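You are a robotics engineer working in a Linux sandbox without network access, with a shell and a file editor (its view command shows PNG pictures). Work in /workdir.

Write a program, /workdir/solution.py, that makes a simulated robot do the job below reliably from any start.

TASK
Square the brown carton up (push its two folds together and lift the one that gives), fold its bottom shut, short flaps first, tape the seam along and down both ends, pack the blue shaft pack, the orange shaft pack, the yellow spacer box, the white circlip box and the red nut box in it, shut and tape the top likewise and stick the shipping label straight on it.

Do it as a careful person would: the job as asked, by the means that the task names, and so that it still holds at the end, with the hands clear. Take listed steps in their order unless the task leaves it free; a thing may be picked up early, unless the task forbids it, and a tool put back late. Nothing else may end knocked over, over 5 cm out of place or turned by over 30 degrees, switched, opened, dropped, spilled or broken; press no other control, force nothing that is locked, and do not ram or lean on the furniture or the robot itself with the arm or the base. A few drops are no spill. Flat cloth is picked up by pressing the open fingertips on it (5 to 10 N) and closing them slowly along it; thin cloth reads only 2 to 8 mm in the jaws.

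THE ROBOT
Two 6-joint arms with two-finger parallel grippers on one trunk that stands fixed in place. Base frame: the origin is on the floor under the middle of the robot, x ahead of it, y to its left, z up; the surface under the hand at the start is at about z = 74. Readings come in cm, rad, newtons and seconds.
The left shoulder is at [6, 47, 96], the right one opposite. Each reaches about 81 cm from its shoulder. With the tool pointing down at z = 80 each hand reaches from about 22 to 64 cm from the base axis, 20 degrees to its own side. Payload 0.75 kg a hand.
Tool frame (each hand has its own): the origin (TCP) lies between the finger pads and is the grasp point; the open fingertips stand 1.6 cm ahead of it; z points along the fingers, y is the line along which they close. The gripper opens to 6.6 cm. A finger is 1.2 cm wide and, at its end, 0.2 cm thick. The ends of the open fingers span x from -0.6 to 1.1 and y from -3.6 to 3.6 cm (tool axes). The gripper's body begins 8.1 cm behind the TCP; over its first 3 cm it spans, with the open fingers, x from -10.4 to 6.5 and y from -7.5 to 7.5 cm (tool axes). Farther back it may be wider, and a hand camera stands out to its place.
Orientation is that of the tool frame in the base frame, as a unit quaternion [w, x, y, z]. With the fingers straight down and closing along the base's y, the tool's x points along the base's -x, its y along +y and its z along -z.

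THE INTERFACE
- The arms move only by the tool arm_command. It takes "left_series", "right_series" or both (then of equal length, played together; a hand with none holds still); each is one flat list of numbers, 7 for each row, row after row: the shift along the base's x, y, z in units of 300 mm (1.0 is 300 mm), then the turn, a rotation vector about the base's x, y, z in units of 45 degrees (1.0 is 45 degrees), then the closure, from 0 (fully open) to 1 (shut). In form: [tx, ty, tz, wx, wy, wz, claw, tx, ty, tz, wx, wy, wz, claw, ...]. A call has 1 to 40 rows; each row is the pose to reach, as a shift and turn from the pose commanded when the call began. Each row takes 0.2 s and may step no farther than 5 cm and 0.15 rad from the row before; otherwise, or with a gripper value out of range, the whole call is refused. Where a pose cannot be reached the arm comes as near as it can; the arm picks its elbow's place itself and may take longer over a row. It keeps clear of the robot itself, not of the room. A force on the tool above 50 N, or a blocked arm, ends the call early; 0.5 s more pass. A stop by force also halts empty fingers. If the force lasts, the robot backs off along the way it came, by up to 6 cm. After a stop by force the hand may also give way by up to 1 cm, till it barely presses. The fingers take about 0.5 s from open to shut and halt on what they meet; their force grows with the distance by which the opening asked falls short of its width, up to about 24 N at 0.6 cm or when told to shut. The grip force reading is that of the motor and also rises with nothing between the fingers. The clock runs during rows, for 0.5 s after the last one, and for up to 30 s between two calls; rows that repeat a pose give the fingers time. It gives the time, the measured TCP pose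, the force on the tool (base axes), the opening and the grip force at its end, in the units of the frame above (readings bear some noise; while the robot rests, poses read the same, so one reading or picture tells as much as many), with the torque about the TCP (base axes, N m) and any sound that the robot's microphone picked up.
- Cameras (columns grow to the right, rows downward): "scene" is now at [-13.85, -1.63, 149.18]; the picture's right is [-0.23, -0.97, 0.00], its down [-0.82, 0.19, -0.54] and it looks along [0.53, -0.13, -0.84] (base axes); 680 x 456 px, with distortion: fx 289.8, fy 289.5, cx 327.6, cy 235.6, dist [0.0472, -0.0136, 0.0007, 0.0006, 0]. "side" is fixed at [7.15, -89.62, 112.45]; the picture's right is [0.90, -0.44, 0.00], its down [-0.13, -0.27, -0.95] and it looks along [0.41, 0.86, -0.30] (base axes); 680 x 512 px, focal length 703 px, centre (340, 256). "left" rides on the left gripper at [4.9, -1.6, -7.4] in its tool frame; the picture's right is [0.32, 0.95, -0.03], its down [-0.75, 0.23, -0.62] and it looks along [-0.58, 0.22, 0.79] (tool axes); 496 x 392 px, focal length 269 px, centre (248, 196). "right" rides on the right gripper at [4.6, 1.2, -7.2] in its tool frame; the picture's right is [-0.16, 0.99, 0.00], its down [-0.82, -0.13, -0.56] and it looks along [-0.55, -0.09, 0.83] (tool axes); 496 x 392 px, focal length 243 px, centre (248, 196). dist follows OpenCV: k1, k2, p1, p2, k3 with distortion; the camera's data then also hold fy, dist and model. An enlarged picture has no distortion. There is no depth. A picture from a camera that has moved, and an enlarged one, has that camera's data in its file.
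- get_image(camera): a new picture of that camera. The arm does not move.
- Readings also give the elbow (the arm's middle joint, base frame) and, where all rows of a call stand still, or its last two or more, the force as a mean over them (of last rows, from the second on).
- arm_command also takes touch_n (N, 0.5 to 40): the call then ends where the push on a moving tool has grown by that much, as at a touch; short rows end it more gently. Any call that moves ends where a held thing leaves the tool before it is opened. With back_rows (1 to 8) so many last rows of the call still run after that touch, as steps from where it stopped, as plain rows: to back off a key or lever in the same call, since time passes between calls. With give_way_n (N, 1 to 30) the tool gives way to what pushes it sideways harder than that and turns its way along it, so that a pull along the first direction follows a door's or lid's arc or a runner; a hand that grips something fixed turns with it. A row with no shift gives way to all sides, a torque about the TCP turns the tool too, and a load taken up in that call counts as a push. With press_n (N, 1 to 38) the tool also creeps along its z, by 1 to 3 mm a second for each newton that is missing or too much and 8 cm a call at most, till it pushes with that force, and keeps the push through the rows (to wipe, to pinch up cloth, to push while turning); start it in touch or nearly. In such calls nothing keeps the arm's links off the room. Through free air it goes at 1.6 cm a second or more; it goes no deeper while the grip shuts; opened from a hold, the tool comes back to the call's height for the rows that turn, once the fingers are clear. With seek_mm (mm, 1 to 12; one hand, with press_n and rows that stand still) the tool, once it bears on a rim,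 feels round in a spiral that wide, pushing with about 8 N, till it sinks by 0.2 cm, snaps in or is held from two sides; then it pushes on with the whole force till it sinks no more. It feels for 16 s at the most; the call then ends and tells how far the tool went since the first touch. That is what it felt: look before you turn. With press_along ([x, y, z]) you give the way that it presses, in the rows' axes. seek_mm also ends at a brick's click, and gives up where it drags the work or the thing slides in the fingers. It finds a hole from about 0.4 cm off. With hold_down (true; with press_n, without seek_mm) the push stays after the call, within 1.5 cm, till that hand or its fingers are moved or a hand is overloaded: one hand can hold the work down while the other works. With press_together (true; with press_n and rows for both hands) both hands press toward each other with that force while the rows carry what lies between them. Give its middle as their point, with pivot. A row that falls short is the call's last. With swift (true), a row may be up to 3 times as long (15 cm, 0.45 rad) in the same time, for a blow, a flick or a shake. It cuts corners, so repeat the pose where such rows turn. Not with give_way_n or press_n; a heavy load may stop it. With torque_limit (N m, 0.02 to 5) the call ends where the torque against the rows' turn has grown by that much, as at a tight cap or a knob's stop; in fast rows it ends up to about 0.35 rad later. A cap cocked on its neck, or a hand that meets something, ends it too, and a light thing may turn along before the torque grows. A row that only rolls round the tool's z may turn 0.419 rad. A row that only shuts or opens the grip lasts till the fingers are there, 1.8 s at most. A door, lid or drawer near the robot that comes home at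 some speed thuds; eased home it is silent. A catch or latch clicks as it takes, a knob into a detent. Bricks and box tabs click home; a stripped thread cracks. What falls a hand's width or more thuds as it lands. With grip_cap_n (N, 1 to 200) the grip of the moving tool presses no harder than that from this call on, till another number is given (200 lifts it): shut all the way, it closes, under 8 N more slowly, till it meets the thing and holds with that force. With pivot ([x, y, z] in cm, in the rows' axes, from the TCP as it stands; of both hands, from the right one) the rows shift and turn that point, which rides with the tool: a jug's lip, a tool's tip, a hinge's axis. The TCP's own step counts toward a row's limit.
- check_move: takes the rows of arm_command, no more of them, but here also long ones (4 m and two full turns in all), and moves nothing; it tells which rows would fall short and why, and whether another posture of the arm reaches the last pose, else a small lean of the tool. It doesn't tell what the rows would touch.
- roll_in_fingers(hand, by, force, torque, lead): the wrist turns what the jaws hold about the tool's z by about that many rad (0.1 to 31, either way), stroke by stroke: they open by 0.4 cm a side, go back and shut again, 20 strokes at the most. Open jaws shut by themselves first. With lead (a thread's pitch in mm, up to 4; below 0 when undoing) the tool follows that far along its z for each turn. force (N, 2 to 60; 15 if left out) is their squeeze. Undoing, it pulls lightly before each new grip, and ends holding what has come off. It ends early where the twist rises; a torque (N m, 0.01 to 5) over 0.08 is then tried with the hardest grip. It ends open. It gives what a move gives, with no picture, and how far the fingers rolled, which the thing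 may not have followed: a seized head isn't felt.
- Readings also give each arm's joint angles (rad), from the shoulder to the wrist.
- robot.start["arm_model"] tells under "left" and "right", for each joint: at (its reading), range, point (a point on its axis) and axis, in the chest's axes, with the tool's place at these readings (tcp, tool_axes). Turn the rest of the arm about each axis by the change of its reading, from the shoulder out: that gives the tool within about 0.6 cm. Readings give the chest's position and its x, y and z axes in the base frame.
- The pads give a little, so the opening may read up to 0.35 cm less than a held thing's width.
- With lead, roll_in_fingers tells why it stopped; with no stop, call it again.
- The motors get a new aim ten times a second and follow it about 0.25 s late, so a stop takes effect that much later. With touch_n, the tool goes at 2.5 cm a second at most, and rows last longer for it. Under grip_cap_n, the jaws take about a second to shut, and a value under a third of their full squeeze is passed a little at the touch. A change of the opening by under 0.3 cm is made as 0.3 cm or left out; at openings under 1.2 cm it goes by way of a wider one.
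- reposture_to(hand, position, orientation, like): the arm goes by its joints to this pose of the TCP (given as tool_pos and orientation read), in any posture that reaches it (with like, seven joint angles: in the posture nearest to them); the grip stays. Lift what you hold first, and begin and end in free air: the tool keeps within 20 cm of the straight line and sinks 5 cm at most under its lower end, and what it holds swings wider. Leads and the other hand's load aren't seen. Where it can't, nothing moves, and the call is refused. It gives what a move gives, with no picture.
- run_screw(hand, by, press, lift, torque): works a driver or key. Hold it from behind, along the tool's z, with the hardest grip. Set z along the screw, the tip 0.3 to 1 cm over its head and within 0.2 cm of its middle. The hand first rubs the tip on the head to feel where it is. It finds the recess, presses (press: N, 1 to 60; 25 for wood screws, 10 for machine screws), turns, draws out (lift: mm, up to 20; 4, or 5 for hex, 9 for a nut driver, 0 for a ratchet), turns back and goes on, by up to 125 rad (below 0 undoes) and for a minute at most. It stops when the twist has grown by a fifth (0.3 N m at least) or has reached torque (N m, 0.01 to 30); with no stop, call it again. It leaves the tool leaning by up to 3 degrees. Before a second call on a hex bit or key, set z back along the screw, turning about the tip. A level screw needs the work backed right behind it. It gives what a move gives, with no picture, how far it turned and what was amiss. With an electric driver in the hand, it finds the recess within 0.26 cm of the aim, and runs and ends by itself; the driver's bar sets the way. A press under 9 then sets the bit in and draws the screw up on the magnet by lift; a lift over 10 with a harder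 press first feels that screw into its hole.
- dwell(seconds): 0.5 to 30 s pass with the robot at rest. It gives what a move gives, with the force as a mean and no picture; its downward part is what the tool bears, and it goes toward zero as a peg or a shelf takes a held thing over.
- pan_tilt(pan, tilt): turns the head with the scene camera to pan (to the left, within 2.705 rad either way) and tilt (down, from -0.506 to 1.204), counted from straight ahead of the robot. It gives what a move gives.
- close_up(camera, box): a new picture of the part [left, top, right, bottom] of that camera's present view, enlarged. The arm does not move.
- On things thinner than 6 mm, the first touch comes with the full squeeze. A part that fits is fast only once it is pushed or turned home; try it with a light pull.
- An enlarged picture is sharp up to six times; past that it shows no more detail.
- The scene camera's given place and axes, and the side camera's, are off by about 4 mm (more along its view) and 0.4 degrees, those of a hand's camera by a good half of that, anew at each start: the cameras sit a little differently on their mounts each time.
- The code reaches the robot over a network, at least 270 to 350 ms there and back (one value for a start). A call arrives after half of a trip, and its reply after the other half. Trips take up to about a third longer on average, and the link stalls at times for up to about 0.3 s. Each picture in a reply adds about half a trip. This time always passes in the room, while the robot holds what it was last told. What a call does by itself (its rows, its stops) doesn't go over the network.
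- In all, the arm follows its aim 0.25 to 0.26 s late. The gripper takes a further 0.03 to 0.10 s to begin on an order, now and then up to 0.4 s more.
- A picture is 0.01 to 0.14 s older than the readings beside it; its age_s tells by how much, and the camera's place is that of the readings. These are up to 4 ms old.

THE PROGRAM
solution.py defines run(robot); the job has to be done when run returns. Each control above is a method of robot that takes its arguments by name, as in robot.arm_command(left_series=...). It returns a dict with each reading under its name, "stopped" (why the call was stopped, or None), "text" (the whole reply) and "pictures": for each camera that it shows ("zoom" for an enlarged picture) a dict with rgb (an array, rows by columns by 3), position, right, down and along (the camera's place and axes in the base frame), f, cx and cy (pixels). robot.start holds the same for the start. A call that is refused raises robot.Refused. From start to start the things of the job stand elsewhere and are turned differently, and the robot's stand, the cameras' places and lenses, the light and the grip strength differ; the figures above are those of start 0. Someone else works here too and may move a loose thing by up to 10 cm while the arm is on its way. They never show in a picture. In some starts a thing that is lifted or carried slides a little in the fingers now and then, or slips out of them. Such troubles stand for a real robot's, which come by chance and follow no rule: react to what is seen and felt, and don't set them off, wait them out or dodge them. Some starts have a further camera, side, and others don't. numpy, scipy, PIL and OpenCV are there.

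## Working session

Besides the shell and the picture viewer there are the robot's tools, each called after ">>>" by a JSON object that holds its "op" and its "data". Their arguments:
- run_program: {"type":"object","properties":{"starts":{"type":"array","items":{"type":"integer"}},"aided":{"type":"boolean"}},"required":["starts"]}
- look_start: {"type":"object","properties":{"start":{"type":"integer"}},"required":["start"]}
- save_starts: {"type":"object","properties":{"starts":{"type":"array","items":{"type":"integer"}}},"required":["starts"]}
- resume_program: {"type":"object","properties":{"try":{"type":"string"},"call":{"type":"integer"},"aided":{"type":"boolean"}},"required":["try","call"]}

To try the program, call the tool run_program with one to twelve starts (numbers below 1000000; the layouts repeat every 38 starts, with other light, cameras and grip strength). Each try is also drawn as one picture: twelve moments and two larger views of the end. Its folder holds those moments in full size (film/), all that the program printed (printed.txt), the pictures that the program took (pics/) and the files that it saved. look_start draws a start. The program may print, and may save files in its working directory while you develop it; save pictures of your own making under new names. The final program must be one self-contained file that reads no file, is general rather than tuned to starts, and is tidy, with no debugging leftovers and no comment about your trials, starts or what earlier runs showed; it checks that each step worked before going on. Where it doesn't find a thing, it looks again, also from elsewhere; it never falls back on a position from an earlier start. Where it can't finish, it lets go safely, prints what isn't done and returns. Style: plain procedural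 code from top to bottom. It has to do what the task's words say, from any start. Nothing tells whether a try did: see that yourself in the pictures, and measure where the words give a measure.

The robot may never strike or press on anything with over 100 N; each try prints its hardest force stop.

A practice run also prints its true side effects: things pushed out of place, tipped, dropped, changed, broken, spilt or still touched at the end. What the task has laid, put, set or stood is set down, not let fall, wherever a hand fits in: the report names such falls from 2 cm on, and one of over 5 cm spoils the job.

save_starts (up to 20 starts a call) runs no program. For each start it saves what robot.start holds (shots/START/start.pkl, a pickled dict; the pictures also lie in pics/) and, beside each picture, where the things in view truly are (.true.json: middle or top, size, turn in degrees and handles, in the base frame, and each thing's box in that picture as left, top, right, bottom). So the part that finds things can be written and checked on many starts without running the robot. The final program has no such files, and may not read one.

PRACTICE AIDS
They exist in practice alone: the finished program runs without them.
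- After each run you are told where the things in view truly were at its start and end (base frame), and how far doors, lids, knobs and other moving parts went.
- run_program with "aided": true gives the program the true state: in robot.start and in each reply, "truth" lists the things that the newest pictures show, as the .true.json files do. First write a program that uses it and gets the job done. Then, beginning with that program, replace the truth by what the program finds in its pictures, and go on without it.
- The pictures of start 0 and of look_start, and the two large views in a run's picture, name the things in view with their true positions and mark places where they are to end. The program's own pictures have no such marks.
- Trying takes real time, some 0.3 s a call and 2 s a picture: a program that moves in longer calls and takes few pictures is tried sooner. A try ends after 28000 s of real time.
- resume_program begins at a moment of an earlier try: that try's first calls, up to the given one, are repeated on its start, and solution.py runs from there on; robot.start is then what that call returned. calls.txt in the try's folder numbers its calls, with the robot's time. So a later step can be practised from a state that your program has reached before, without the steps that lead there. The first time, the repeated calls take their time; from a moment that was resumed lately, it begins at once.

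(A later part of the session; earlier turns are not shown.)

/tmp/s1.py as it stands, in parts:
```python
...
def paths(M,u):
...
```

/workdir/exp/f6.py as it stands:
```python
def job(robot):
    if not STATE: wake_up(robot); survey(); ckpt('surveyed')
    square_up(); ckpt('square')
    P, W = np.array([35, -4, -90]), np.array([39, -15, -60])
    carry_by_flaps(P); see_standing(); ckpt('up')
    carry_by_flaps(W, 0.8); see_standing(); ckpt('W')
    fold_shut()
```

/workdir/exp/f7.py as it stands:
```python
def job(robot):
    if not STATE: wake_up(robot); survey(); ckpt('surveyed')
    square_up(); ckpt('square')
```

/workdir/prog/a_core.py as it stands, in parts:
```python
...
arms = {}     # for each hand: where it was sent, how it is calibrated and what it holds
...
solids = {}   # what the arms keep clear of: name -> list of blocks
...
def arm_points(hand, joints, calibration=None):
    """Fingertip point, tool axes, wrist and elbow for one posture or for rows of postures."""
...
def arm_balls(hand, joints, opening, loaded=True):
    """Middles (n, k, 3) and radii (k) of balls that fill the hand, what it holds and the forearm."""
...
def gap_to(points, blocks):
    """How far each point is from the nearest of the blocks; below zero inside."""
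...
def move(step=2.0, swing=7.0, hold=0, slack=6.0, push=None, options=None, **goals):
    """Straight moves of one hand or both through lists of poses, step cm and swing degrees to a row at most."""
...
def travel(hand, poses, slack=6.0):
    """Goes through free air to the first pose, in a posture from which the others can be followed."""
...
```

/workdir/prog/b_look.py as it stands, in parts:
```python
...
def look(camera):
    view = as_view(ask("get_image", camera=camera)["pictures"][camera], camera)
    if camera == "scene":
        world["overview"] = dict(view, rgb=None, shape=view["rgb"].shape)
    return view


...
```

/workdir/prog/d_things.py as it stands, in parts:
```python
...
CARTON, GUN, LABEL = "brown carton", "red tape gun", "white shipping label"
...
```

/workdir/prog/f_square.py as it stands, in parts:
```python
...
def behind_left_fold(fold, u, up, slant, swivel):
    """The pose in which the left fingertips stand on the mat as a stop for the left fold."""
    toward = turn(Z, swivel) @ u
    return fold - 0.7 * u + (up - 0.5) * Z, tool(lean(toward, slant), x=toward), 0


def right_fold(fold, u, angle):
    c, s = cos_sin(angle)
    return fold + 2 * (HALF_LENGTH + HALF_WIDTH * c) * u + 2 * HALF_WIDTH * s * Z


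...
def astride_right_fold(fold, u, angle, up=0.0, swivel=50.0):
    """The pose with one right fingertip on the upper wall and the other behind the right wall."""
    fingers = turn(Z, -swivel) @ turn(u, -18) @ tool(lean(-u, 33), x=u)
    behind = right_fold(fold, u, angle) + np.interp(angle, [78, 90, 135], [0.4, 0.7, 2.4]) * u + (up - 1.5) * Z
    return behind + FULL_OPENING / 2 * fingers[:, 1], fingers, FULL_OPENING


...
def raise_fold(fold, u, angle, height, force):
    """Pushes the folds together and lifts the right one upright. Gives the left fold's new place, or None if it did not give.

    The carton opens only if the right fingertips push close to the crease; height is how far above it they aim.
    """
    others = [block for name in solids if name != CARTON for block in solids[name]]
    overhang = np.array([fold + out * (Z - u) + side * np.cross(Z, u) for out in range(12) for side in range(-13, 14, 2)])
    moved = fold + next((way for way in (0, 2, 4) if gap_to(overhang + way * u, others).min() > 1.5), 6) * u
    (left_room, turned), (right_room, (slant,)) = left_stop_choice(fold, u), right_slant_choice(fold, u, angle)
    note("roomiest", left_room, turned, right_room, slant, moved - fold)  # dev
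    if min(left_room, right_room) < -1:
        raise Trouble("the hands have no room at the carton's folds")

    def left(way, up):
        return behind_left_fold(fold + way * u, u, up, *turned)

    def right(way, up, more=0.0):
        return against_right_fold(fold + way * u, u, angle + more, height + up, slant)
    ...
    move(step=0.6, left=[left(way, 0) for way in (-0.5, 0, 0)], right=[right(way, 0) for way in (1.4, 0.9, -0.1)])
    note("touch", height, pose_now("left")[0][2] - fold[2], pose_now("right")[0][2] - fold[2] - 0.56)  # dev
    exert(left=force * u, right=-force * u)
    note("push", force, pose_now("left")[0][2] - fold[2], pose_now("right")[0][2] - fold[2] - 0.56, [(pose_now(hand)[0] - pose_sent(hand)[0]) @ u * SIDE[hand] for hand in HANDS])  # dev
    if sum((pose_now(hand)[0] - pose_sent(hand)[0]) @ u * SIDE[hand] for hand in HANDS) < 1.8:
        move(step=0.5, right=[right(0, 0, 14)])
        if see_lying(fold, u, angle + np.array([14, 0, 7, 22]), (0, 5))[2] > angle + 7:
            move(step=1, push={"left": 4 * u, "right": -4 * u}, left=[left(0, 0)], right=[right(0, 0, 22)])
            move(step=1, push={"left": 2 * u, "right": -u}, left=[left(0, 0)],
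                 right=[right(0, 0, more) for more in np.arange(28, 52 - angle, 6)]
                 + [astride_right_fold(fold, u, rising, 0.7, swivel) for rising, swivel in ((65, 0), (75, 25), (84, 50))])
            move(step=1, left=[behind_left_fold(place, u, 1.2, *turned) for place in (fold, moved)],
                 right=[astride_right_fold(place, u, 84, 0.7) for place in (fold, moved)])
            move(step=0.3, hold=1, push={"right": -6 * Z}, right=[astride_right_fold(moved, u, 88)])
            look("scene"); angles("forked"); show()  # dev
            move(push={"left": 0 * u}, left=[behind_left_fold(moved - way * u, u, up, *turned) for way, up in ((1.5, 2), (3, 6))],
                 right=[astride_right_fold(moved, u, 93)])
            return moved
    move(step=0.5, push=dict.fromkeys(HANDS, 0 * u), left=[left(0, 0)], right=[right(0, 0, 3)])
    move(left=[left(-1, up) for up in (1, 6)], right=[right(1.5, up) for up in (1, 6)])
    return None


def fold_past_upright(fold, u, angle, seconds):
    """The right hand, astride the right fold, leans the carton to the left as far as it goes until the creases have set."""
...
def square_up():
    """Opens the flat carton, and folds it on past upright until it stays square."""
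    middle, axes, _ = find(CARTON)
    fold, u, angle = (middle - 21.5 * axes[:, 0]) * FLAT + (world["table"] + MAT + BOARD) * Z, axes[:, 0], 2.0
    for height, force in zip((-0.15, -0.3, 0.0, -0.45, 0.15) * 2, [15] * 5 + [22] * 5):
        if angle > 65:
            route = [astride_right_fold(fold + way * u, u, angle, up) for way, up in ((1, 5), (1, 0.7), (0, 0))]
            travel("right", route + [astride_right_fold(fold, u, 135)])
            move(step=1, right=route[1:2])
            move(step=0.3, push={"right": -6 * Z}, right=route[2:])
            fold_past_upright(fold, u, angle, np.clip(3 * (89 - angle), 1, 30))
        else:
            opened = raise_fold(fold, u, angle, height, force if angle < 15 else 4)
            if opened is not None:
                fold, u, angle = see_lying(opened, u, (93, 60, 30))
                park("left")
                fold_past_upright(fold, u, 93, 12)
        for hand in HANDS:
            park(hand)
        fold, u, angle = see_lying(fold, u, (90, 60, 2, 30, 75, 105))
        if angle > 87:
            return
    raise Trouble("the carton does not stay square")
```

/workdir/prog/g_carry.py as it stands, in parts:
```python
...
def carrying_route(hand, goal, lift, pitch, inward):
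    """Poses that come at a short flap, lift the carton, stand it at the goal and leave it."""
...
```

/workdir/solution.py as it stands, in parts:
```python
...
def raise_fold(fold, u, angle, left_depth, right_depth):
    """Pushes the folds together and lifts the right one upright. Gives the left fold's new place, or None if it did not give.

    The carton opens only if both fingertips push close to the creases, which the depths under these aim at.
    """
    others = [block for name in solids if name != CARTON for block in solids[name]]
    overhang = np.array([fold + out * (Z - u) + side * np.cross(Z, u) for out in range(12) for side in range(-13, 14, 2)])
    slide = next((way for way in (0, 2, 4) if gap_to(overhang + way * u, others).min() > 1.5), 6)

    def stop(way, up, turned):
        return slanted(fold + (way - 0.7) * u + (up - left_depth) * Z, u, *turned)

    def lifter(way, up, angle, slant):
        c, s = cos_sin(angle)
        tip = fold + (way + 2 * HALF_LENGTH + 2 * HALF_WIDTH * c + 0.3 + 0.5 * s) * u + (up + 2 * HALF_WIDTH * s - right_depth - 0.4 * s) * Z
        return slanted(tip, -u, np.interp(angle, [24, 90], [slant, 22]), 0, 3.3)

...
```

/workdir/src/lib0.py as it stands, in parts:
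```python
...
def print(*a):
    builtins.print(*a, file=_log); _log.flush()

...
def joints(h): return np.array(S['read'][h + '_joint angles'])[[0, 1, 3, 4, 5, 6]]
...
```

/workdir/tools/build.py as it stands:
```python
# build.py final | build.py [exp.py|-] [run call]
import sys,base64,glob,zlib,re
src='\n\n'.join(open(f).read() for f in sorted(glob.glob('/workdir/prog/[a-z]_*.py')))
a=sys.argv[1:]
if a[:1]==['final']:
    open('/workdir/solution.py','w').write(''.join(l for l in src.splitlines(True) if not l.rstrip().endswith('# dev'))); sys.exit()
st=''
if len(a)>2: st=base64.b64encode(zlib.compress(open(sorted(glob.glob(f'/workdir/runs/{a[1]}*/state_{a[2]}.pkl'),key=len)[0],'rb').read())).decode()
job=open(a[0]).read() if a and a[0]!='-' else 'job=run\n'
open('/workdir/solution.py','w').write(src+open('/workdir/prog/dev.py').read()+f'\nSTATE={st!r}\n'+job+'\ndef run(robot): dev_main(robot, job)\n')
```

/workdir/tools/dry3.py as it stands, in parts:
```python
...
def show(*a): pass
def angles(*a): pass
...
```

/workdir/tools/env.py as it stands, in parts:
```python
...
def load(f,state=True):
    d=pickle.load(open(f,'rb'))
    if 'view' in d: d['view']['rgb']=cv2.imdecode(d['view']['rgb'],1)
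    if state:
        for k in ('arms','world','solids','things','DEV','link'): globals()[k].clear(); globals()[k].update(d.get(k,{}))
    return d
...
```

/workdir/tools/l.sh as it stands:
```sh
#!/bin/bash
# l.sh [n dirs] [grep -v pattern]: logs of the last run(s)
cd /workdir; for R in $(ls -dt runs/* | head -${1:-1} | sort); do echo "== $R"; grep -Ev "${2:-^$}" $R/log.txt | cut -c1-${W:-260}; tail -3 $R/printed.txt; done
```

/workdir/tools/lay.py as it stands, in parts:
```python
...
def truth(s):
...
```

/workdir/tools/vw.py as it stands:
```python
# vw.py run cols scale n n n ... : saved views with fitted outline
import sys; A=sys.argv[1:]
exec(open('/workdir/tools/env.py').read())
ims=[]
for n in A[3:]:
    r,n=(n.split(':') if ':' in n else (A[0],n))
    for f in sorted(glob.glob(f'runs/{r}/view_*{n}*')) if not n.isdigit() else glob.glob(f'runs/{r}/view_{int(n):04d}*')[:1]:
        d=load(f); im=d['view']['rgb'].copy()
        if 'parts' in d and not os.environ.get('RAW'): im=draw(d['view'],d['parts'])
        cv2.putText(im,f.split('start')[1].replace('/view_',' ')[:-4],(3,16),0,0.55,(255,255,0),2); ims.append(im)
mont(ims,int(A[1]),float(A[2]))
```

```bash
cd /workdir && cat tools/env.py; head -30 /tmp/gun.py; python3 - <<'EOF'
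exec(open('/workdir/tools/env.py').read())
import sys; sys.path.insert(0,'/workdir/tools'); from lay import truth
fold=np.zeros(3); u=-Y
for a,sw in((65,0),(88,50),(135,50)):
    p,R,o=astride_right_fold(fold,u,a,0,sw); C=right_fold(fold,u,a); B=np.array([u,X,Z])
    print(B@(p-3.3*R[:,1]-C),B@(p+3.3*R[:,1]-C),B@R[:,2])
print([s for s in range(38) if 'red tape gun' in truth(s)])
EOF
```

```text
# exec this: program namespace for offline work
import os,sys,glob
os.makedirs('/tmp/dry',exist_ok=True); os.chdir('/tmp/dry')
for _p in sorted(glob.glob('/workdir/prog/[a-z]_*.py'))+['/workdir/prog/dev.py']: exec(compile(open(_p).read(),_p,'exec'))
os.chdir('/workdir'); STATE=''
def note(*a): print(*map(_f,a))
def dev_view(*a,**k): pass
def load(f,state=True):
    d=pickle.load(open(f,'rb'))
    if 'view' in d: d['view']['rgb']=cv2.imdecode(d['view']['rgb'],1)
    if state:
        for k in ('arms','world','solids','things','DEV','link'): globals()[k].clear(); globals()[k].update(d.get(k,{}))
    return d
def mont(ims,cols,scale=1,out='/workdir/v/a.png'):
    ims=[cv2.resize(i,None,fx=scale,fy=scale,interpolation=cv2.INTER_AREA if scale<1 else cv2.INTER_LINEAR) for i in ims]; h=max(i.shape[0] for i in ims); w=max(i.shape[1] for i in ims)
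    M=np.zeros((h*((len(ims)-1)//cols+1),w*cols,3),np.uint8)
    for k,i in enumerate(ims): M[k//cols*h:k//cols*h+i.shape[0],k%cols*w:k%cols*w+i.shape[1]]=i if i.ndim==3 else i[...,None]
    cv2.imwrite(out,M[...,::-1])
def draw(view,parts,col=(0,255,0),im=None):
    im=view['rgb'].copy() if im is None else im
    cv2.drawContours(im,cv2.findContours(silhouette(view,parts),cv2.RETR_LIST,cv2.CHAIN_APPROX_NONE)[0],-1,col,1); return im
def job(robot):
    wake_up(robot); survey()
    if GUN not in things: print('no gun'); return
    solids[CARTON]=carton_blocks(*standing_frame(39,-15,-60),SHUT,OPEN)
    m,ax,_=things[GUN]; out=[]
    for sx in (1,-1):
        def route(slant,twist):
            f=turn(X,twist)@tool(lean(X,slant),x=sx*X)
            return [(m+ax@[-3.4,-1.8,-2.1+up],ax@f,5.5) for up in (12,0)]
        out.append(most_room('right',[(s,t) for s in (33,27,20) for t in (0,4,-4)],route,(GUN,'table')))
    print(m[:2],round(yaw_of(ax[:,0])),round(yaw_of(m-shoulder('right'))),_f(out),end=' ')
[ 0.4  0.  -1.5] [ 0.4  -6.28  0.54] [-0.54 -0.26 -0.8 ]
[ 0.65  0.   -1.5 ] [-4.16 -4.03  0.54] [-0.55  0.25 -0.8 ]
[ 2.4  0.  -1.5] [-2.41 -4.03  0.54] [-0.55  0.25 -0.8 ]
[]
```

```bash
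cd /workdir && python3 tools/build.py exp/f7.py 065_start15 137
```

```text
(no output)
```

>>> {"op": "resume_program", "data": {"try": "065_start15", "call": 137, "aided": true}}

```text
start 15: the program ran to its end; ended at 346 s after 24 calls; force stops 0; side effects: none; picture: runs/068_start15/film.png
truly, at the start (base frame, cm): brown carton middle [46.7, -3.0, 75.3], turned -86.0 degrees; blue shaft pack middle [66.7, 12.0, 76.3], turned 95.0 degrees; brown carton inside top [42.3, -3.4, 83.5], turned -86.0 degrees; orange shaft pack middle [69.5, -18.8, 76.3], turned -72.0 degrees; yellow spacer box middle [37.2, 23.6, 76.7], turned 82.0 degrees; white circlip box middle [46.9, 34.8, 76.7], turned -90.0 degrees; red nut box middle [47.1, 20.9, 76.7], turned -145.0 degrees; shipping label middle [58.6, 33.3, 82.4], turned -98.0 degrees; brown carton back bottom flap middle [38.8, -19.7, 76.3], turned to 0.0 degrees (shut 90.0, open 0.0); brown carton front bottom flap middle [37.6, -3.7, 75.3], turned to 0.0 degrees (shut 90.0, open 0.0); brown carton left bottom flap middle [37.6, 1.8, 76.0], turned to 0.0 degrees (shut 90.0, open 0.0); brown carton right bottom flap middle [39.6, -25.1, 75.6], turned to -0.0 degrees (shut 90.0, open 0.0); brown carton back wall middle [47.9, -19.0, 76.3], turned to 178.0 degrees (shut 90.0, open 0.0); brown carton left wall middle [46.3, 2.5, 76.0], turned to 2.0 degrees (shut 90.0, open 0.0); label feeder middle [61.2, 32.9, 78.7], turned -98.0 degrees; brown carton right wall middle [48.3, -24.5, 75.6], turned to 2.0 degrees (shut 90.0, open 0.0)
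truly, at the end (base frame, cm): brown carton middle [46.4, -2.7, 75.3], turned -84.0 degrees; blue shaft pack middle [66.7, 12.0, 76.3], turned 95.0 degrees; brown carton inside top [42.0, -3.2, 83.5], turned -84.0 degrees; orange shaft pack middle [69.5, -18.8, 76.3], turned -72.0 degrees; yellow spacer box middle [37.2, 23.6, 76.7], turned 82.0 degrees; white circlip box middle [46.9, 34.8, 76.7], turned -90.0 degrees; red nut box middle [47.1, 20.9, 76.7], turned -145.0 degrees; shipping label middle [58.6, 33.3, 82.4], turned -98.0 degrees
truly, parts that move: brown carton back bottom flap turns from 90 (shut) to 0 (open) degrees: 0 at the start, 0 to 0 on the way, 0 at the end; brown carton front bottom flap turns from 90 (shut) to 0 (open) degrees: 0 at the start, 0 to 0.1 on the way, 0.1 at the end; brown carton left bottom flap turns from 90 (shut) to 0 (open) degrees: 0 at the start, 0 to 0 on the way, 0 at the end; brown carton right bottom flap turns from 90 (shut) to 0 (open) degrees: -0 at the start, -0 to -0 on the way, -0 at the end; brown carton back wall turns from 90 (shut) to 0 (open) degrees: 178 at the start, 45 to 178 on the way, 86.6 at the end; brown carton left wall turns from 90 (shut) to 0 (open) degrees: 2 at the start, 2 to 135 on the way, 93.4 at the end; brown carton right wall turns from 90 (shut) to 0 (open) degrees: 2 at the start, 2 to 135 on the way, 93.4 at the end; brown carton left top flap turns from 90 (shut) to 0 (open) degrees: 0 at the start, 0 to 0 on the way, 0 at the end
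```

```bash
cd /workdir && W=170 tools/l.sh 1 'carton fit'
```

```text
== runs/068_start15
138 spotted brown carton scene 1.00 1.00 [ 47.6  -11.39  75.74] -86.20 err [-0.   -0.01 -0.  ] -0.20
138 roomiest 1.91 (20 0) 1.87 33 [0. 0. 0.]
142  carton (46.90 -3.30 75.30) -86.00 0  {backwall:178.0 leftwall:2.0 rightwall:2.0}
143 touch -0.15 -0.21 -0.35
144 push 15 -0.19 -0.36 (0.00 -0.23)
146  carton (47.00 -3.10 75.30) -86.00 0  {backwall:164.6 leftwall:15.4 rightwall:15.4}
151 forked carton (47.50 -3.40 75.70) -86.00 2  {backwall:95.1 leftwall:84.9 rightwall:84.9}
151  l p [46.66 11.31 76.03] dp [ 0.52  0.55 -0.24] dR [0.4 0.2 1.1] F [ 3.9  7.2 -7.8] w 0.0
151  r p [ 46.97 -16.83  92.31] dp [ 1.1  -1.01  1.23] dR [ 0.3 -2.1 -1.1] F [ -9.6 -15.6  14.8] w 6.6
153  carton (46.80 -1.60 75.30) -86.00 0  {backwall:94.9 leftwall:85.1 rightwall:85.1}
157  carton (46.60 -2.00 75.30) -84.00 0  {backwall:45.0 leftwall:135.0 rightwall:135.0}
157 over r p [45.26 -4.   86.51] dp [0.11 0.02 0.11] dR [-0.2  0.1 -0.1] F [-7.3 -9.3  5.1] w 6.6
161  carton (46.40 -2.70 75.30) -84.00 0  {}
161 CKPT square t 345.40 cpu 3.31
161 CKPT end t 345.40 cpu 3.31
```

```bash
cd /workdir && ls runs/068_start15/pics runs/068_start15/film | tr '\n' ' '; cat runs/068_start15/calls.txt | tail -26 | cut -c1-80
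```

```text
runs/068_start15/film: 00_277s.png 01_277s.png 02_293s.png 03_293s.png 04_309s.png 05_309s.png 06_309s.png 07_309s.png 08_334s.png 09_334s.png 10_346s.png 11_346s.png  runs/068_start15/pics: 168_zoom.json 168_zoom.png 169_zoom.json 169_zoom.png 173_zoom.json 173_zoom.png 178_zoom.json 178_zoom.png 184_scene.json 184_scene.png 186_zoom.json 186_zoom.png 191_zoom.json 191_zoom.png 195_zoom.json 195_zoom.png 136 277.4 s close_up
137 277.9 s close_up
138 278.5 s close_up
139 284.2 s arm_command
140 288.7 s arm_command
141 290.0 s arm_command
142 290.3 s close_up
143 293.0 s arm_command
144 294.9 s arm_command
145 297.4 s arm_command
146 297.7 s close_up
147 299.5 s arm_command
148 305.4 s arm_command
149 306.8 s arm_command
150 308.6 s arm_command
151 309.0 s get_image
152 310.8 s arm_command
153 311.1 s close_up
154 315.9 s arm_command
155 321.0 s arm_command
156 333.8 s dwell
157 334.1 s close_up
158 338.9 s arm_command
159 341.1 s arm_command
160 345.4 s arm_command
161 345.7 s close_up
```

View /workdir/runs/068_start15/film.png

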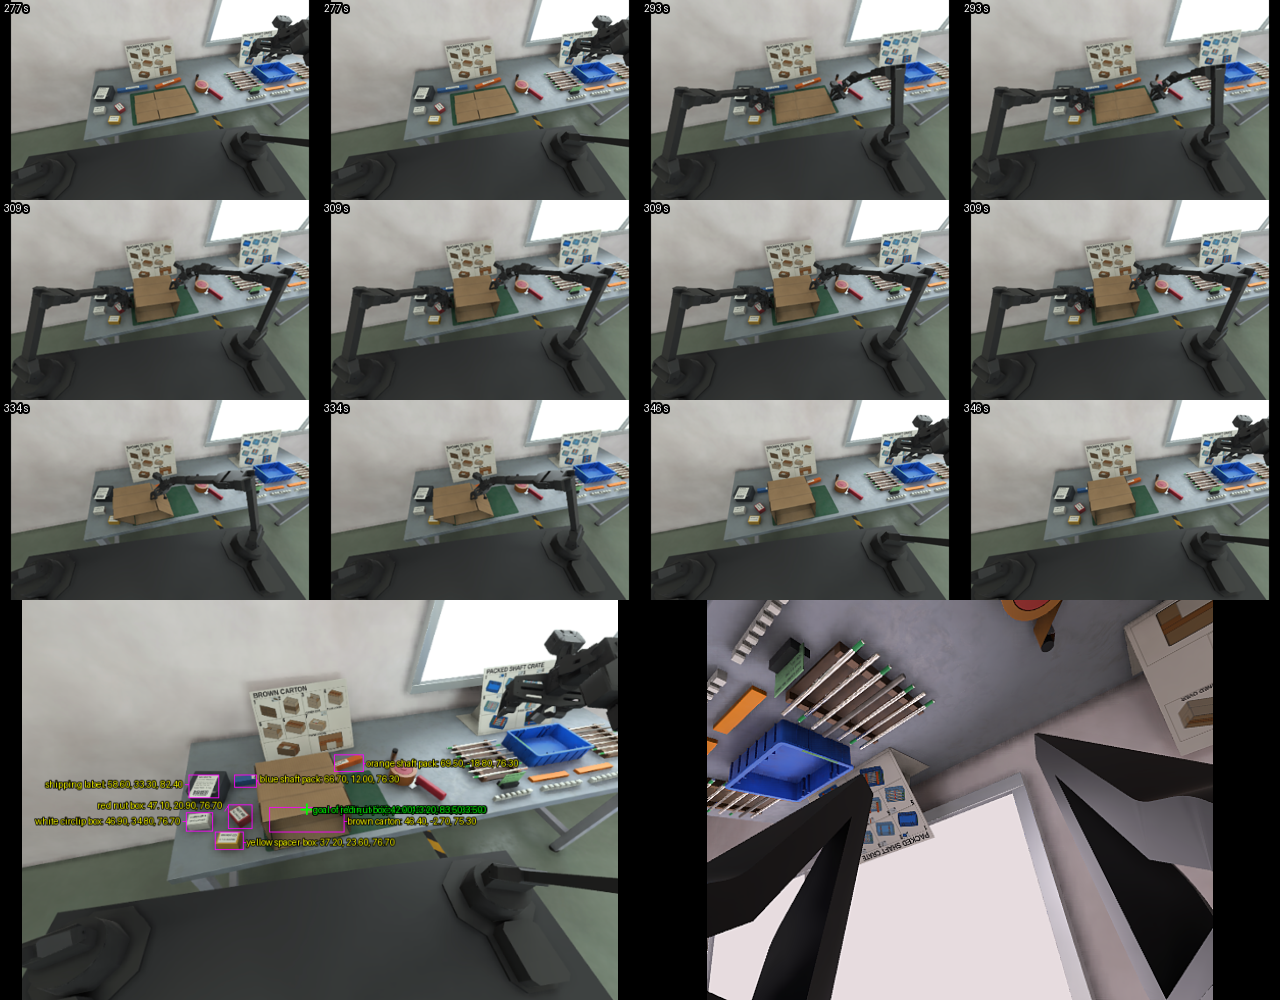

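```bash
cd /workdir && python3 - <<'EOF'
s=open('prog/f_square.py').read()
s=s.replace('''    def left(way, up):
        return behind_left_fold(fold + way * u, u, up, *turned)
''','''    def left(way, up, back=0.0):
        return behind_left_fold(fold + way * u, u, up, turned[0] + back, turned[1])
''')
s=s.replace('''    moved = fold + next((way for way in (0, 2, 4) if gap_to(overhang + way * u, others).min() > 1.5), 6) * u
''','''    slide = next((way for way in (0, 2, 4) if gap_to(overhang + way * u, others).min() > 1.5), 6)
''').replace("slant, moved - fold)","slant, slide)")
i=s.index('            move(step=1, push={"left": 2 * u, "right": -u}'); j=s.index('    move(step=0.5, push=dict.fromkeys')
s=s[:i]+'''            move(step=1, push={"left": u, "right": -u}, left=[left(0, 0)],
                 right=[right(0, 0, more) for more in np.arange(28, 52 - angle, 6)] + [astride_right_fold(fold, u, 62, 0.7, 0)])
            move(step=1, left=[left(0, 1.5, 5), left(0, 4.5, 16), left(slide, 4.5, 16)],
                 right=[astride_right_fold(fold + way * u, u, rising, 0.7, swivel) for way, rising, swivel in ((0, 75, 35), (0, 90, 50), (slide, 90, 50))])
            move(step=0.3, hold=1, push={"right": -6 * Z}, right=[astride_right_fold(fold + slide * u, u, 92)])
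            look("scene"); angles("forked"); show()  # dev
            move(push={"left": 0 * u}, left=[left(slide - 4, 8, 16)])
            return fold + slide * u
'''+s[j:]
s=s.replace("fold_past_upright(fold, u, 93, 12)","fold_past_upright(fold, u, 92, 4)").replace("(93, 60, 30)","(92, 60, 30)")
open('prog/f_square.py','w').write(s)
EOF
python3 tools/dry3.py exp/f7.py 2 20 23 15; python3 tools/build.py exp/f6.py 065_start2 136
```

```text
2 ok 59 23 0.4
20 ok 57 23 0.4
23 ok 57 23 0.4
15 ok 55 23 0.4
```

>>> {"op": "resume_program", "data": {"try": "065_start2", "call": 136, "aided": true}}

```text
start 2: the program ran to its end; ended at 444 s after 64 calls; force stops 0; side effects: ct carton front bottom is still touched; ct carton left bottom is still touched; ct carton back bottom is still touched; picture: runs/069_start2/film.png
truly, at the start (base frame, cm): brown carton middle [39.2, -3.6, 73.5], turned -78.0 degrees; blue shaft pack middle [64.4, 8.8, 74.5], turned -94.0 degrees; brown carton inside top [34.9, -4.5, 81.7], turned -78.0 degrees; orange shaft pack middle [62.0, -21.5, 74.5], turned -94.0 degrees; yellow spacer box middle [35.0, 24.2, 75.1], turned -111.0 degrees; white circlip box middle [44.2, 35.8, 75.1], turned 123.0 degrees; red nut box middle [46.3, 18.8, 75.2], turned 29.0 degrees; shipping label middle [60.5, 33.8, 80.7], turned -114.0 degrees; brown carton front bottom flap middle [30.3, -5.5, 73.5], turned to 0.0 degrees (shut 90.0, open 0.0); brown carton left bottom flap middle [29.5, 0.0, 74.2], turned to 0.0 degrees (shut 90.0, open 0.0); brown carton left wall middle [38.1, 1.8, 74.2], turned to 2.0 degrees (shut 90.0, open 0.0); brown carton back bottom flap middle [33.6, -21.1, 74.5], turned to 0.0 degrees (shut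 90.0, open 0.0); brown carton left top flap middle [46.6, 3.6, 74.2], turned to 0.0 degrees (shut 90.0, open 0.0); brown carton back wall middle [42.6, -19.2, 74.5], turned to 178.0 degrees (shut 90.0, open 0.0); brown carton front top flap middle [48.1, -1.7, 73.5], turned to 0.0 degrees (shut 90.0, open 0.0); label feeder middle [62.9, 32.7, 76.9], turned -114.0 degrees
truly, at the end (base frame, cm): brown carton middle [35.5, -19.5, 87.2], turned 9.0 degrees; blue shaft pack middle [64.4, 8.8, 74.5], turned -94.0 degrees; brown carton inside top [33.8, -11.4, 91.5], turned 9.0 degrees; orange shaft pack middle [62.0, -21.5, 74.5], turned -94.0 degrees; yellow spacer box middle [35.0, 24.2, 75.1], turned -111.0 degrees; white circlip box middle [44.2, 35.8, 75.1], turned 123.0 degrees; red nut box middle [46.3, 18.8, 75.2], turned 29.0 degrees; shipping label middle [60.5, 33.8, 80.7], turned -114.0 degrees; brown carton left bottom flap middle [24.5, -13.6, 94.2], turned to 40.3 degrees (shut 90.0, open 0.0); brown carton front bottom flap middle [34.9, -20.0, 96.2], turned to -8.0 degrees (shut 90.0, open 0.0); brown carton back bottom flap middle [35.7, -3.0, 96.2], turned to -1.4 degrees (shut 90.0, open 0.0); brown carton right bottom flap middle [48.7, -9.1, 96.8], turned to 1.4 degrees (shut 90.0, open 0.0); brown carton right wall middle [49.4, -9.2, 88.1], turned to 77.4 degrees (shut 90.0, open 0.0); brown carton left wall middle [22.4, -13.5, 86.2], turned to 77.4 degrees (shut 90.0, open 0.0); brown carton back wall middle [36.3, -3.2, 87.1], turned to 102.6 degrees (shut 90.0, open 0.0); brown carton front top flap middle [36.1, -19.6, 78.0], turned to 0.2 degrees (shut 90.0, open 0.0)
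truly, parts that move: brown carton front bottom flap turns from 90 (shut) to 0 (open) degrees: 0 at the start, -8 to 0.7 on the way, -8 at the end; brown carton left bottom flap turns from 90 (shut) to 0 (open) degrees: 0 at the start, -10 to 40.3 on the way, 40.3 at the end; brown carton left wall turns from 90 (shut) to 0 (open) degrees: 2 at the start, 2 to 104.4 on the way, 77.4 at the end; brown carton back bottom flap turns from 90 (shut) to 0 (open) degrees: 0 at the start, -1.4 to 0.2 on the way, -1.4 at the end; brown carton left top flap turns from 90 (shut) to 0 (open) degrees: 0 at the start, 0 to 0 on the way, -0 at the end; brown carton back wall turns from 90 (shut) to 0 (open) degrees: 178 at the start, 45 to 178 on the way, 102.6 at the end; brown carton front top flap turns from 90 (shut) to 0 (open) degrees: 0 at the start, 0 to 0.2 on the way, 0.2 at the end; brown carton back top flap turns from 90 (shut) to 0 (open) degrees: 0 at the start, 0 to 0.1 on the way, 0.1 at the end
```

```bash
cd /workdir && W=190 tools/l.sh 1 'zzz'
```

```text
== runs/069_start2
137 spotted brown carton scene 0.99 0.99 [ 41.19 -11.97  73.92] -78.10 err [-0.01  0.01 -0.  ] -0.10
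137 roomiest 2.75 (20 0) 0.46 25 2
141 carton fit [ 36.67   9.09 -78.22   2.3    0.28] 0.99 0.93
141  carton (39.30 -3.80 73.50) -78.00 0  {backwall:178.0 leftwall:2.0}
142 touch -0.15 -0.10 -0.36
143 push 15 -0.18 -0.50 (-0.10 -0.20)
145 carton fit [ 37.04   9.23 -78.63  16.25   0.12] 0.87 0.79
145  carton (39.60 -3.60 73.50) -78.00 0  {backwall:164.2 leftwall:15.8}
150 forked carton (40.20 -5.30 75.60) -76.00 9  {backwall:75.6 leftwall:104.4}
150  l p [36.93  8.   77.32] dp [-0.09  0.21 -0.44] dR [0.5 0.2 0.1] F [-6.2  9.2  2.9] w 0.0
150  r p [ 40.29 -17.45  89.63] dp [-0.02  0.14  0.37] dR [ 0.8  0.1 -1. ] F [-2.5 -3.  15.3] w 6.59
152 carton fit [ 38.1    7.03 -78.66 103.52  -0.21] 0.95 0.93
152  carton (40.60 -5.80 73.50) -78.00 0  {backwall:76.7 leftwall:103.3 rightwall:103.3}
156 carton fit [ 38.44   9.21 -78.44 135.25  -0.21] 0.95 0.89
156  carton (41.00 -3.60 73.50) -78.00 0  {backwall:45.0 rightwall:135.0}
156 over r p [39.31 -8.59 84.63] dp [0.1  0.15 0.05] dR [ 0.2  0.1 -0.2] F [-5.3 -5.8  6.1] w 6.59
160 carton fit [ 38.22   8.63 -78.13  91.56  -0.38] 0.91 0.91
160  carton (40.80 -4.20 73.50) -78.00 0  {}
160 CKPT square t 350.10 cpu 3.30
160 roomiest left -0.19 (49 10)
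160 roomiest right 2.09 (31 10)
163 carton fit [ 37.59   8.87 -70.35  90.78   0.01] 0.93 0.73
163  carton (42.00 -3.40 73.50) -70.00 0  {}
163 roomiest left -0.29 (49 10)
163 roomiest right 2.66 (25 10)
166 carton fit [ 37.61   8.88 -70.39  90.76   0.03] 0.97 0.73
166  carton (42.00 -3.40 73.50) -70.00 0  {}
168 pinch l p [28.33  6.88 81.66] dp [ 0.1   0.11 -0.09] dR [ 0.2 -0.1 -0.4] F [0.3 1.4 3.6] w 0.25
168 pinch r p [ 38.19 -20.4   84.67] dp [ 0.17  0.25 -0.08] dR [ 0.3  0.2 -0. ] F [-3.  -1.8  6.6] w 0.25
170 carried l p [34.86 10.4  97.38] dp [-0.14 -0.15 -0.1 ] dR [0.1 0.  0. ] F [-17.2  11.2  -4. ] w 0.25
170 carried r p [ 38.02 -18.39  97.52] dp [0.02 0.16 0.04] dR [ 0.1 -0.1 -0.1] F [-10.3  -3.3  -3.7] w 0.25
171  carton (26.70 -3.70 87.90) -90.00 90  {leftB:-8.6 rightB:-9.4}
175 carton fit [ 35.38  -3.95 -90.14  88.58  -0.    -0.84   1.03  -0.58] 0.92 0.79
175  carton (26.90 -3.40 86.50) -90.00 90  {}
175 CKPT up t 390.20 cpu 4.63
175 roomiest left 15.65 (-5 10)
175 roomiest right 18.29 (-5 10)
178 carton fit [ 35.38  -3.96 -90.16  88.47  -0.    -0.74   1.    -0.57] 0.94 0.73
178  carton (26.90 -3.40 86.50) -90.00 90  {}
180 pinch l p [35.22 10.49 95.89] dp [-0.19 -0.11 -0.09] dR [-0.1  0.1 -0.6] F [ 0.  -1.4  6.1] w 0.25
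180 pinch r p [ 35.15 -18.3   95.72] dp [-0.19  0.2  -0.26] dR [0.3 0.3 0.1] F [2.3 1.9 5.1] w 0.25
182 carried l p [31.72 -2.34 96.73] dp [-0.01  0.06 -0.04] dR [ 0.1 -0.1 -0.3] F [-6.5 15.1 -5.4] w 0.25
182 carried r p [ 46.02 -27.28  96.72] dp [-0.26  0.33 -0.06] dR [0.4 0.2 0.2] F [-11.1  -2.3  -3.3] w 0.25
183  carton (31.70 -18.60 87.30) -60.00 90  {leftB:-8.9 rightB:-9.8}
187 carton fit [ 38.8  -14.43 -59.68  89.48  -0.21  -1.44   0.28  -0.57] 0.86 0.70
187  carton (31.50 -18.20 86.50) -59.00 90  {}
187 CKPT W t 409.00 cpu 5.33
188 carton fit [ 38.81 -14.42 -59.68  89.51  -0.11  -1.38   0.44  -0.57] 0.86 0.70
188  carton (31.50 -18.20 86.50) -59.00 90  {}
191 carton fit [ 38.81 -14.43 -59.58  89.45  -0.05  -1.53   0.51  -0.26] 0.87 0.87
191  carton (31.50 -18.20 86.50) -59.00 90  {}
192 shorts l p [36.98 -5.   91.47] dp [0.2  0.   0.17] dR [-0.2 -0.2  0.2] F [-4.4  6.7  2.1] w 0.0
192 shorts r p [ 36.82 -26.27  91.22] dp [-0.05  0.06  0.12] dR [ 0.5 -0.1  0.1] F [-1.8 -1.6  4.2] w 6.55
193  carton (30.20 -14.90 86.50) -44.00 90  {backwall:134.7 leftwall:45.3 rightwall:45.3}
196 forked r p [ 40.36 -24.16  91.49] dp [ 0.03 -0.11 -0.05] dR [-0.2  0.2 -0. ] F [-9.1 -1.5  2.2] w 2.81
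197 carton fit [ 37.49 -11.67 -36.73  69.28 -30.97  80.     0.2   50.  ] 0.75 0.58
197  carton (30.60 -15.80 86.50) -37.00 90  {backwall:110.6 leftwall:69.4 rightwall:69.4}
200 UNREACHABLE right now [ 0.28  0.8   1.1   0.93  1.93 -0.95] worst 11 12 [ 48.46 -24.66  94.28] [ 0.17  1.07  0.53  1.    2.21 -0.76] [ 0.17  1.07  0.53 -2.14 -2.19  2.39] first [ 0.28  0
200 CRASH Trouble the right arm does not reach (job:1400 fold_shut:1324 fold_near_flap_over_short_ones:1301 move:432)
200 CKPT end t 443.40 cpu 6.59
```

```bash
cd /workdir && python3 - <<'EOF'
exec(open('/workdir/tools/env.py').read())
load('runs/069_start2/state_160.pkl')
def follow(paths,push=None,**o):
    for h,(j,op) in paths.items():
        P,r=arm_balls(h,j,op.max()); g=gap_to(P,solids[CARTON])-r
        for k in range(len(j)): 
            if k>len(j)-12: print(h,j[k],arm_points(h,j[k])[0],round(g[k].min(),1),g[k].argmin())
        arms[h]['joints']=j[-1]
goal=np.array([35,-4,-90])
for h,g in (('left',(49,10)),('right',(31,10))): travel(h,carrying_route(h,goal,1.5,*g))
EOF
python3 tools/vw.py runs/069_start2 2 0.9 160 163
```

```text
left [ 0.86 -0.02  1.65 -0.53  1.35  1.15] [ 38.95  24.08 105.49] 18.9 4
left [ 0.94  0.02  1.65 -0.57  1.34  1.23] [ 37.9   21.52 104.26] 16.6 4
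left [ 1.02  0.06  1.65 -0.61  1.32  1.31] [ 36.61  19.   103.04] 14.4 4
left [ 1.09  0.1   1.66 -0.65  1.31  1.39] [ 35.09  16.55 101.8 ] 12.4 4
left [ 1.17  0.13  1.66 -0.68  1.3   1.47] [ 33.34  14.17 100.56] 10.6 4
left [ 1.25  0.17  1.66 -0.72  1.29  1.55] [31.36 11.91 99.32] 9.0 4
left [ 1.33  0.21  1.67 -0.76  1.28  1.63] [29.16  9.77 98.07] 7.7 4
left [ 1.41  0.25  1.67 -0.8   1.27  1.71] [26.76  7.78 96.8 ] 6.5 4
left [ 1.49  0.29  1.67 -0.83  1.26  1.79] [24.15  5.97 95.53] 5.6 4
left [ 1.49  0.33  1.77 -0.88  1.16  1.9 ] [24.19  6.62 91.3 ] 1.9 4
left [ 1.49  0.37  1.86 -0.93  1.07  2.01] [23.97  7.76 87.12] 2.1 4Traceback (most recent call last):
  File "/workdir/prog/a_core.py", line 249, in restate_command
    reply = ask("reposture_to", hand=hand, position=point.tolist(), like=np.insert(aim, 2, 0).tolist(),
                orientation=np.roll(Rotation.from_matrix(axes).as_quat(), 1).tolist())
  File "/workdir/prog/a_core.py", line 205, in ask
    reply = getattr(link["robot"], control)(**arguments)
                    ~~~~^^^^^^^^^
KeyError: 'robot'

During handling of the above exception, another exception occurred:

Traceback (most recent call last):
  File "<stdin>", line 10, in <module>
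  File "/workdir/prog/a_core.py", line 502, in travel
    travel_to_posture(hand, joints[0], poses[0][2])
    ~~~~~~~~~~~~~~~~~^^^^^^^^^^^^^^^^^^^^^^^^^^^^^^
  File "/workdir/prog/a_core.py", line 489, in travel_to_posture
    restate_command(hand)
    ~~~~~~~~~~~~~~~^^^^^^
  File "/workdir/prog/a_core.py", line 251, in restate_command
    except link["robot"].Refused:
           ~~~~^^^^^^^^^
KeyError: 'robot'
Traceback (most recent call last):
  File "/workdir/tools/vw.py", line 11, in <module>
    mont(ims,int(A[1]),float(A[2]))
    ~~~~^^^^^^^^^^^^^^^^^^^^^^^^^^^
  File "<string>", line 15, in mont
ValueError: max() iterable argument is empty
```

View /workdir/v/a.png

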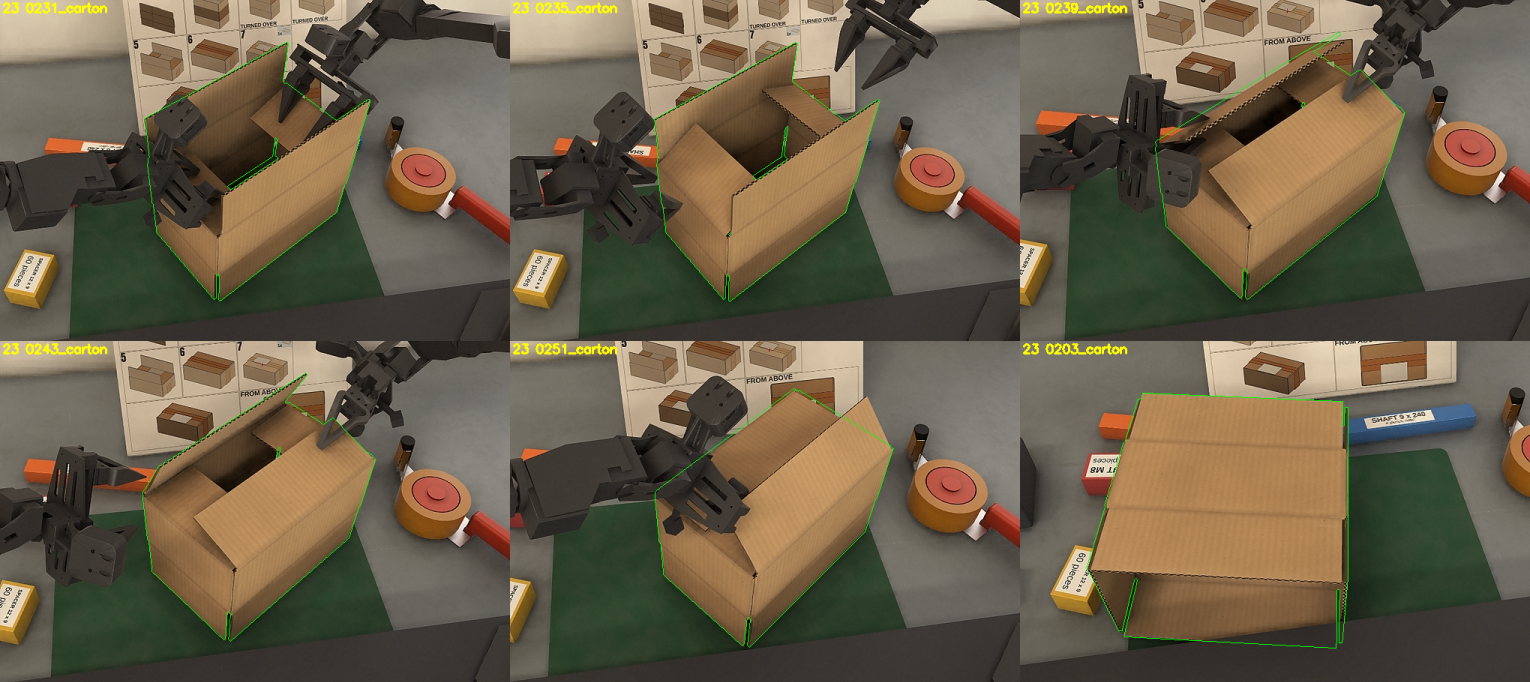

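```bash
cd /workdir && cat tools/vw.py; python3 - <<'EOF'
exec(open('/workdir/tools/env.py').read())
for l in open('runs/069_start2/joints.txt'):
    d=json.loads(l)
    if d[0]<166: print(d[0],d[1],d[5:],(np.array(d[3])-np.array(d[2][6:12])).round(2)) if d[1]=='right' else 0
load('runs/069_start2/state_160.pkl')
def restate_command(h): print('restate',h)
def follow(paths,push=None,**o):
    for h,(j,op) in paths.items():
        P,r=arm_balls(h,j,op.max()); g=gap_to(P,solids[CARTON])-r
        for k in range(len(j)): 
            if k>len(j)-9: print(h,j[k],arm_points(h,j[k])[0],round(g[k].min(),1),g[k].argmin())
        arms[h]['joints']=j[-1]
goal=np.array([35,-4,-90])
for h,g in (('right',(31,10)),): travel(h,carrying_route(h,goal,1.5,*g))
EOF
```

```text
# vw.py run cols scale n n n ... : saved views with fitted outline
import sys; A=sys.argv[1:]
exec(open('/workdir/tools/env.py').read())
ims=[]
for n in A[3:]:
    r,n=(n.split(':') if ':' in n else (A[0],n))
    for f in sorted(glob.glob(f'runs/{r}/view_*{n}*')) if not n.isdigit() else glob.glob(f'runs/{r}/view_{int(n):04d}*')[:1]:
        d=load(f); im=d['view']['rgb'].copy()
        if 'parts' in d and not os.environ.get('RAW'): im=draw(d['view'],d['parts'])
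        cv2.putText(im,f.split('start')[1].replace('/view_',' ')[:-4],(3,16),0,0.55,(255,255,0),2); ims.append(im)
mont(ims,int(A[1]),float(A[2]))
139 right [False, True, False] [ 0.   -0.    0.01  0.   -0.    0.  ]
140 right [False, True, False] [ 0. -0.  0. -0.  0.  0.]
142 right [False, True, False] [ 0.    0.    0.01 -0.   -0.    0.  ]
143 right [False, True, False] [-0.    0.    0.01 -0.   -0.01  0.  ]
144 right [False, True, False] [-0.   -0.    0.01 -0.   -0.    0.  ]
146 right [False, True, False] [-0.   -0.    0.01 -0.01 -0.01  0.  ]
147 right [False, True, False] [-0.01 -0.   -0.01 -0.01  0.    0.01]
148 right [False, True, False] [-0.   -0.01  0.    0.01 -0.   -0.01]
149 right [False, True, False] [ 0.   -0.01  0.01  0.02 -0.01  0.01]
154 right [False, True, False] [ 0.    0.   -0.01  0.    0.    0.01]
157 right [False, True, False] [ 0. -0.  0.  0. -0.  0.]
158 right [False, True, False] [-0.   -0.   -0.   -0.01  0.    0.01]
159 right [False, True, False] [ 0.01 -0.   -0.   -0.01  0.    0.01]
162 right [False, True, False] [ 0.  0.  0. -0. -0.  0.]
165 right [False, True, False] [ 0.   -0.   -0.    0.01 -0.01 -0.01]
right [ 0.76 -0.27  2.23 -1.6   1.23  1.85] [ 43.32 -37.96 113.89] 22.4 17
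right [ 0.83 -0.26  2.26 -1.7   1.23  1.96] [ 42.98 -34.8  114.13] 20.8 17
right [ 0.89 -0.24  2.29 -1.8   1.22  2.08] [ 42.26 -31.48 114.27] 19.3 17
right [ 0.94 -0.19  2.37 -1.85  1.13  2.19] [ 41.48 -27.77 109.03] 14.1 17
right [ 1.   -0.13  2.45 -1.89  1.05  2.31] [ 39.78 -24.82 103.48] 9.4 17
right [ 1.05 -0.08  2.53 -1.93  0.96  2.42] [ 37.25 -22.83  97.81] 6.3 17
right [ 1.1  -0.02  2.61 -1.98  0.87  2.54] [ 34.02 -21.95  92.23] 1.9 0
right [ 1.15  0.04  2.69 -2.02  0.78  2.65] [ 30.29 -22.3   86.96] 2.3 0
restate right
```

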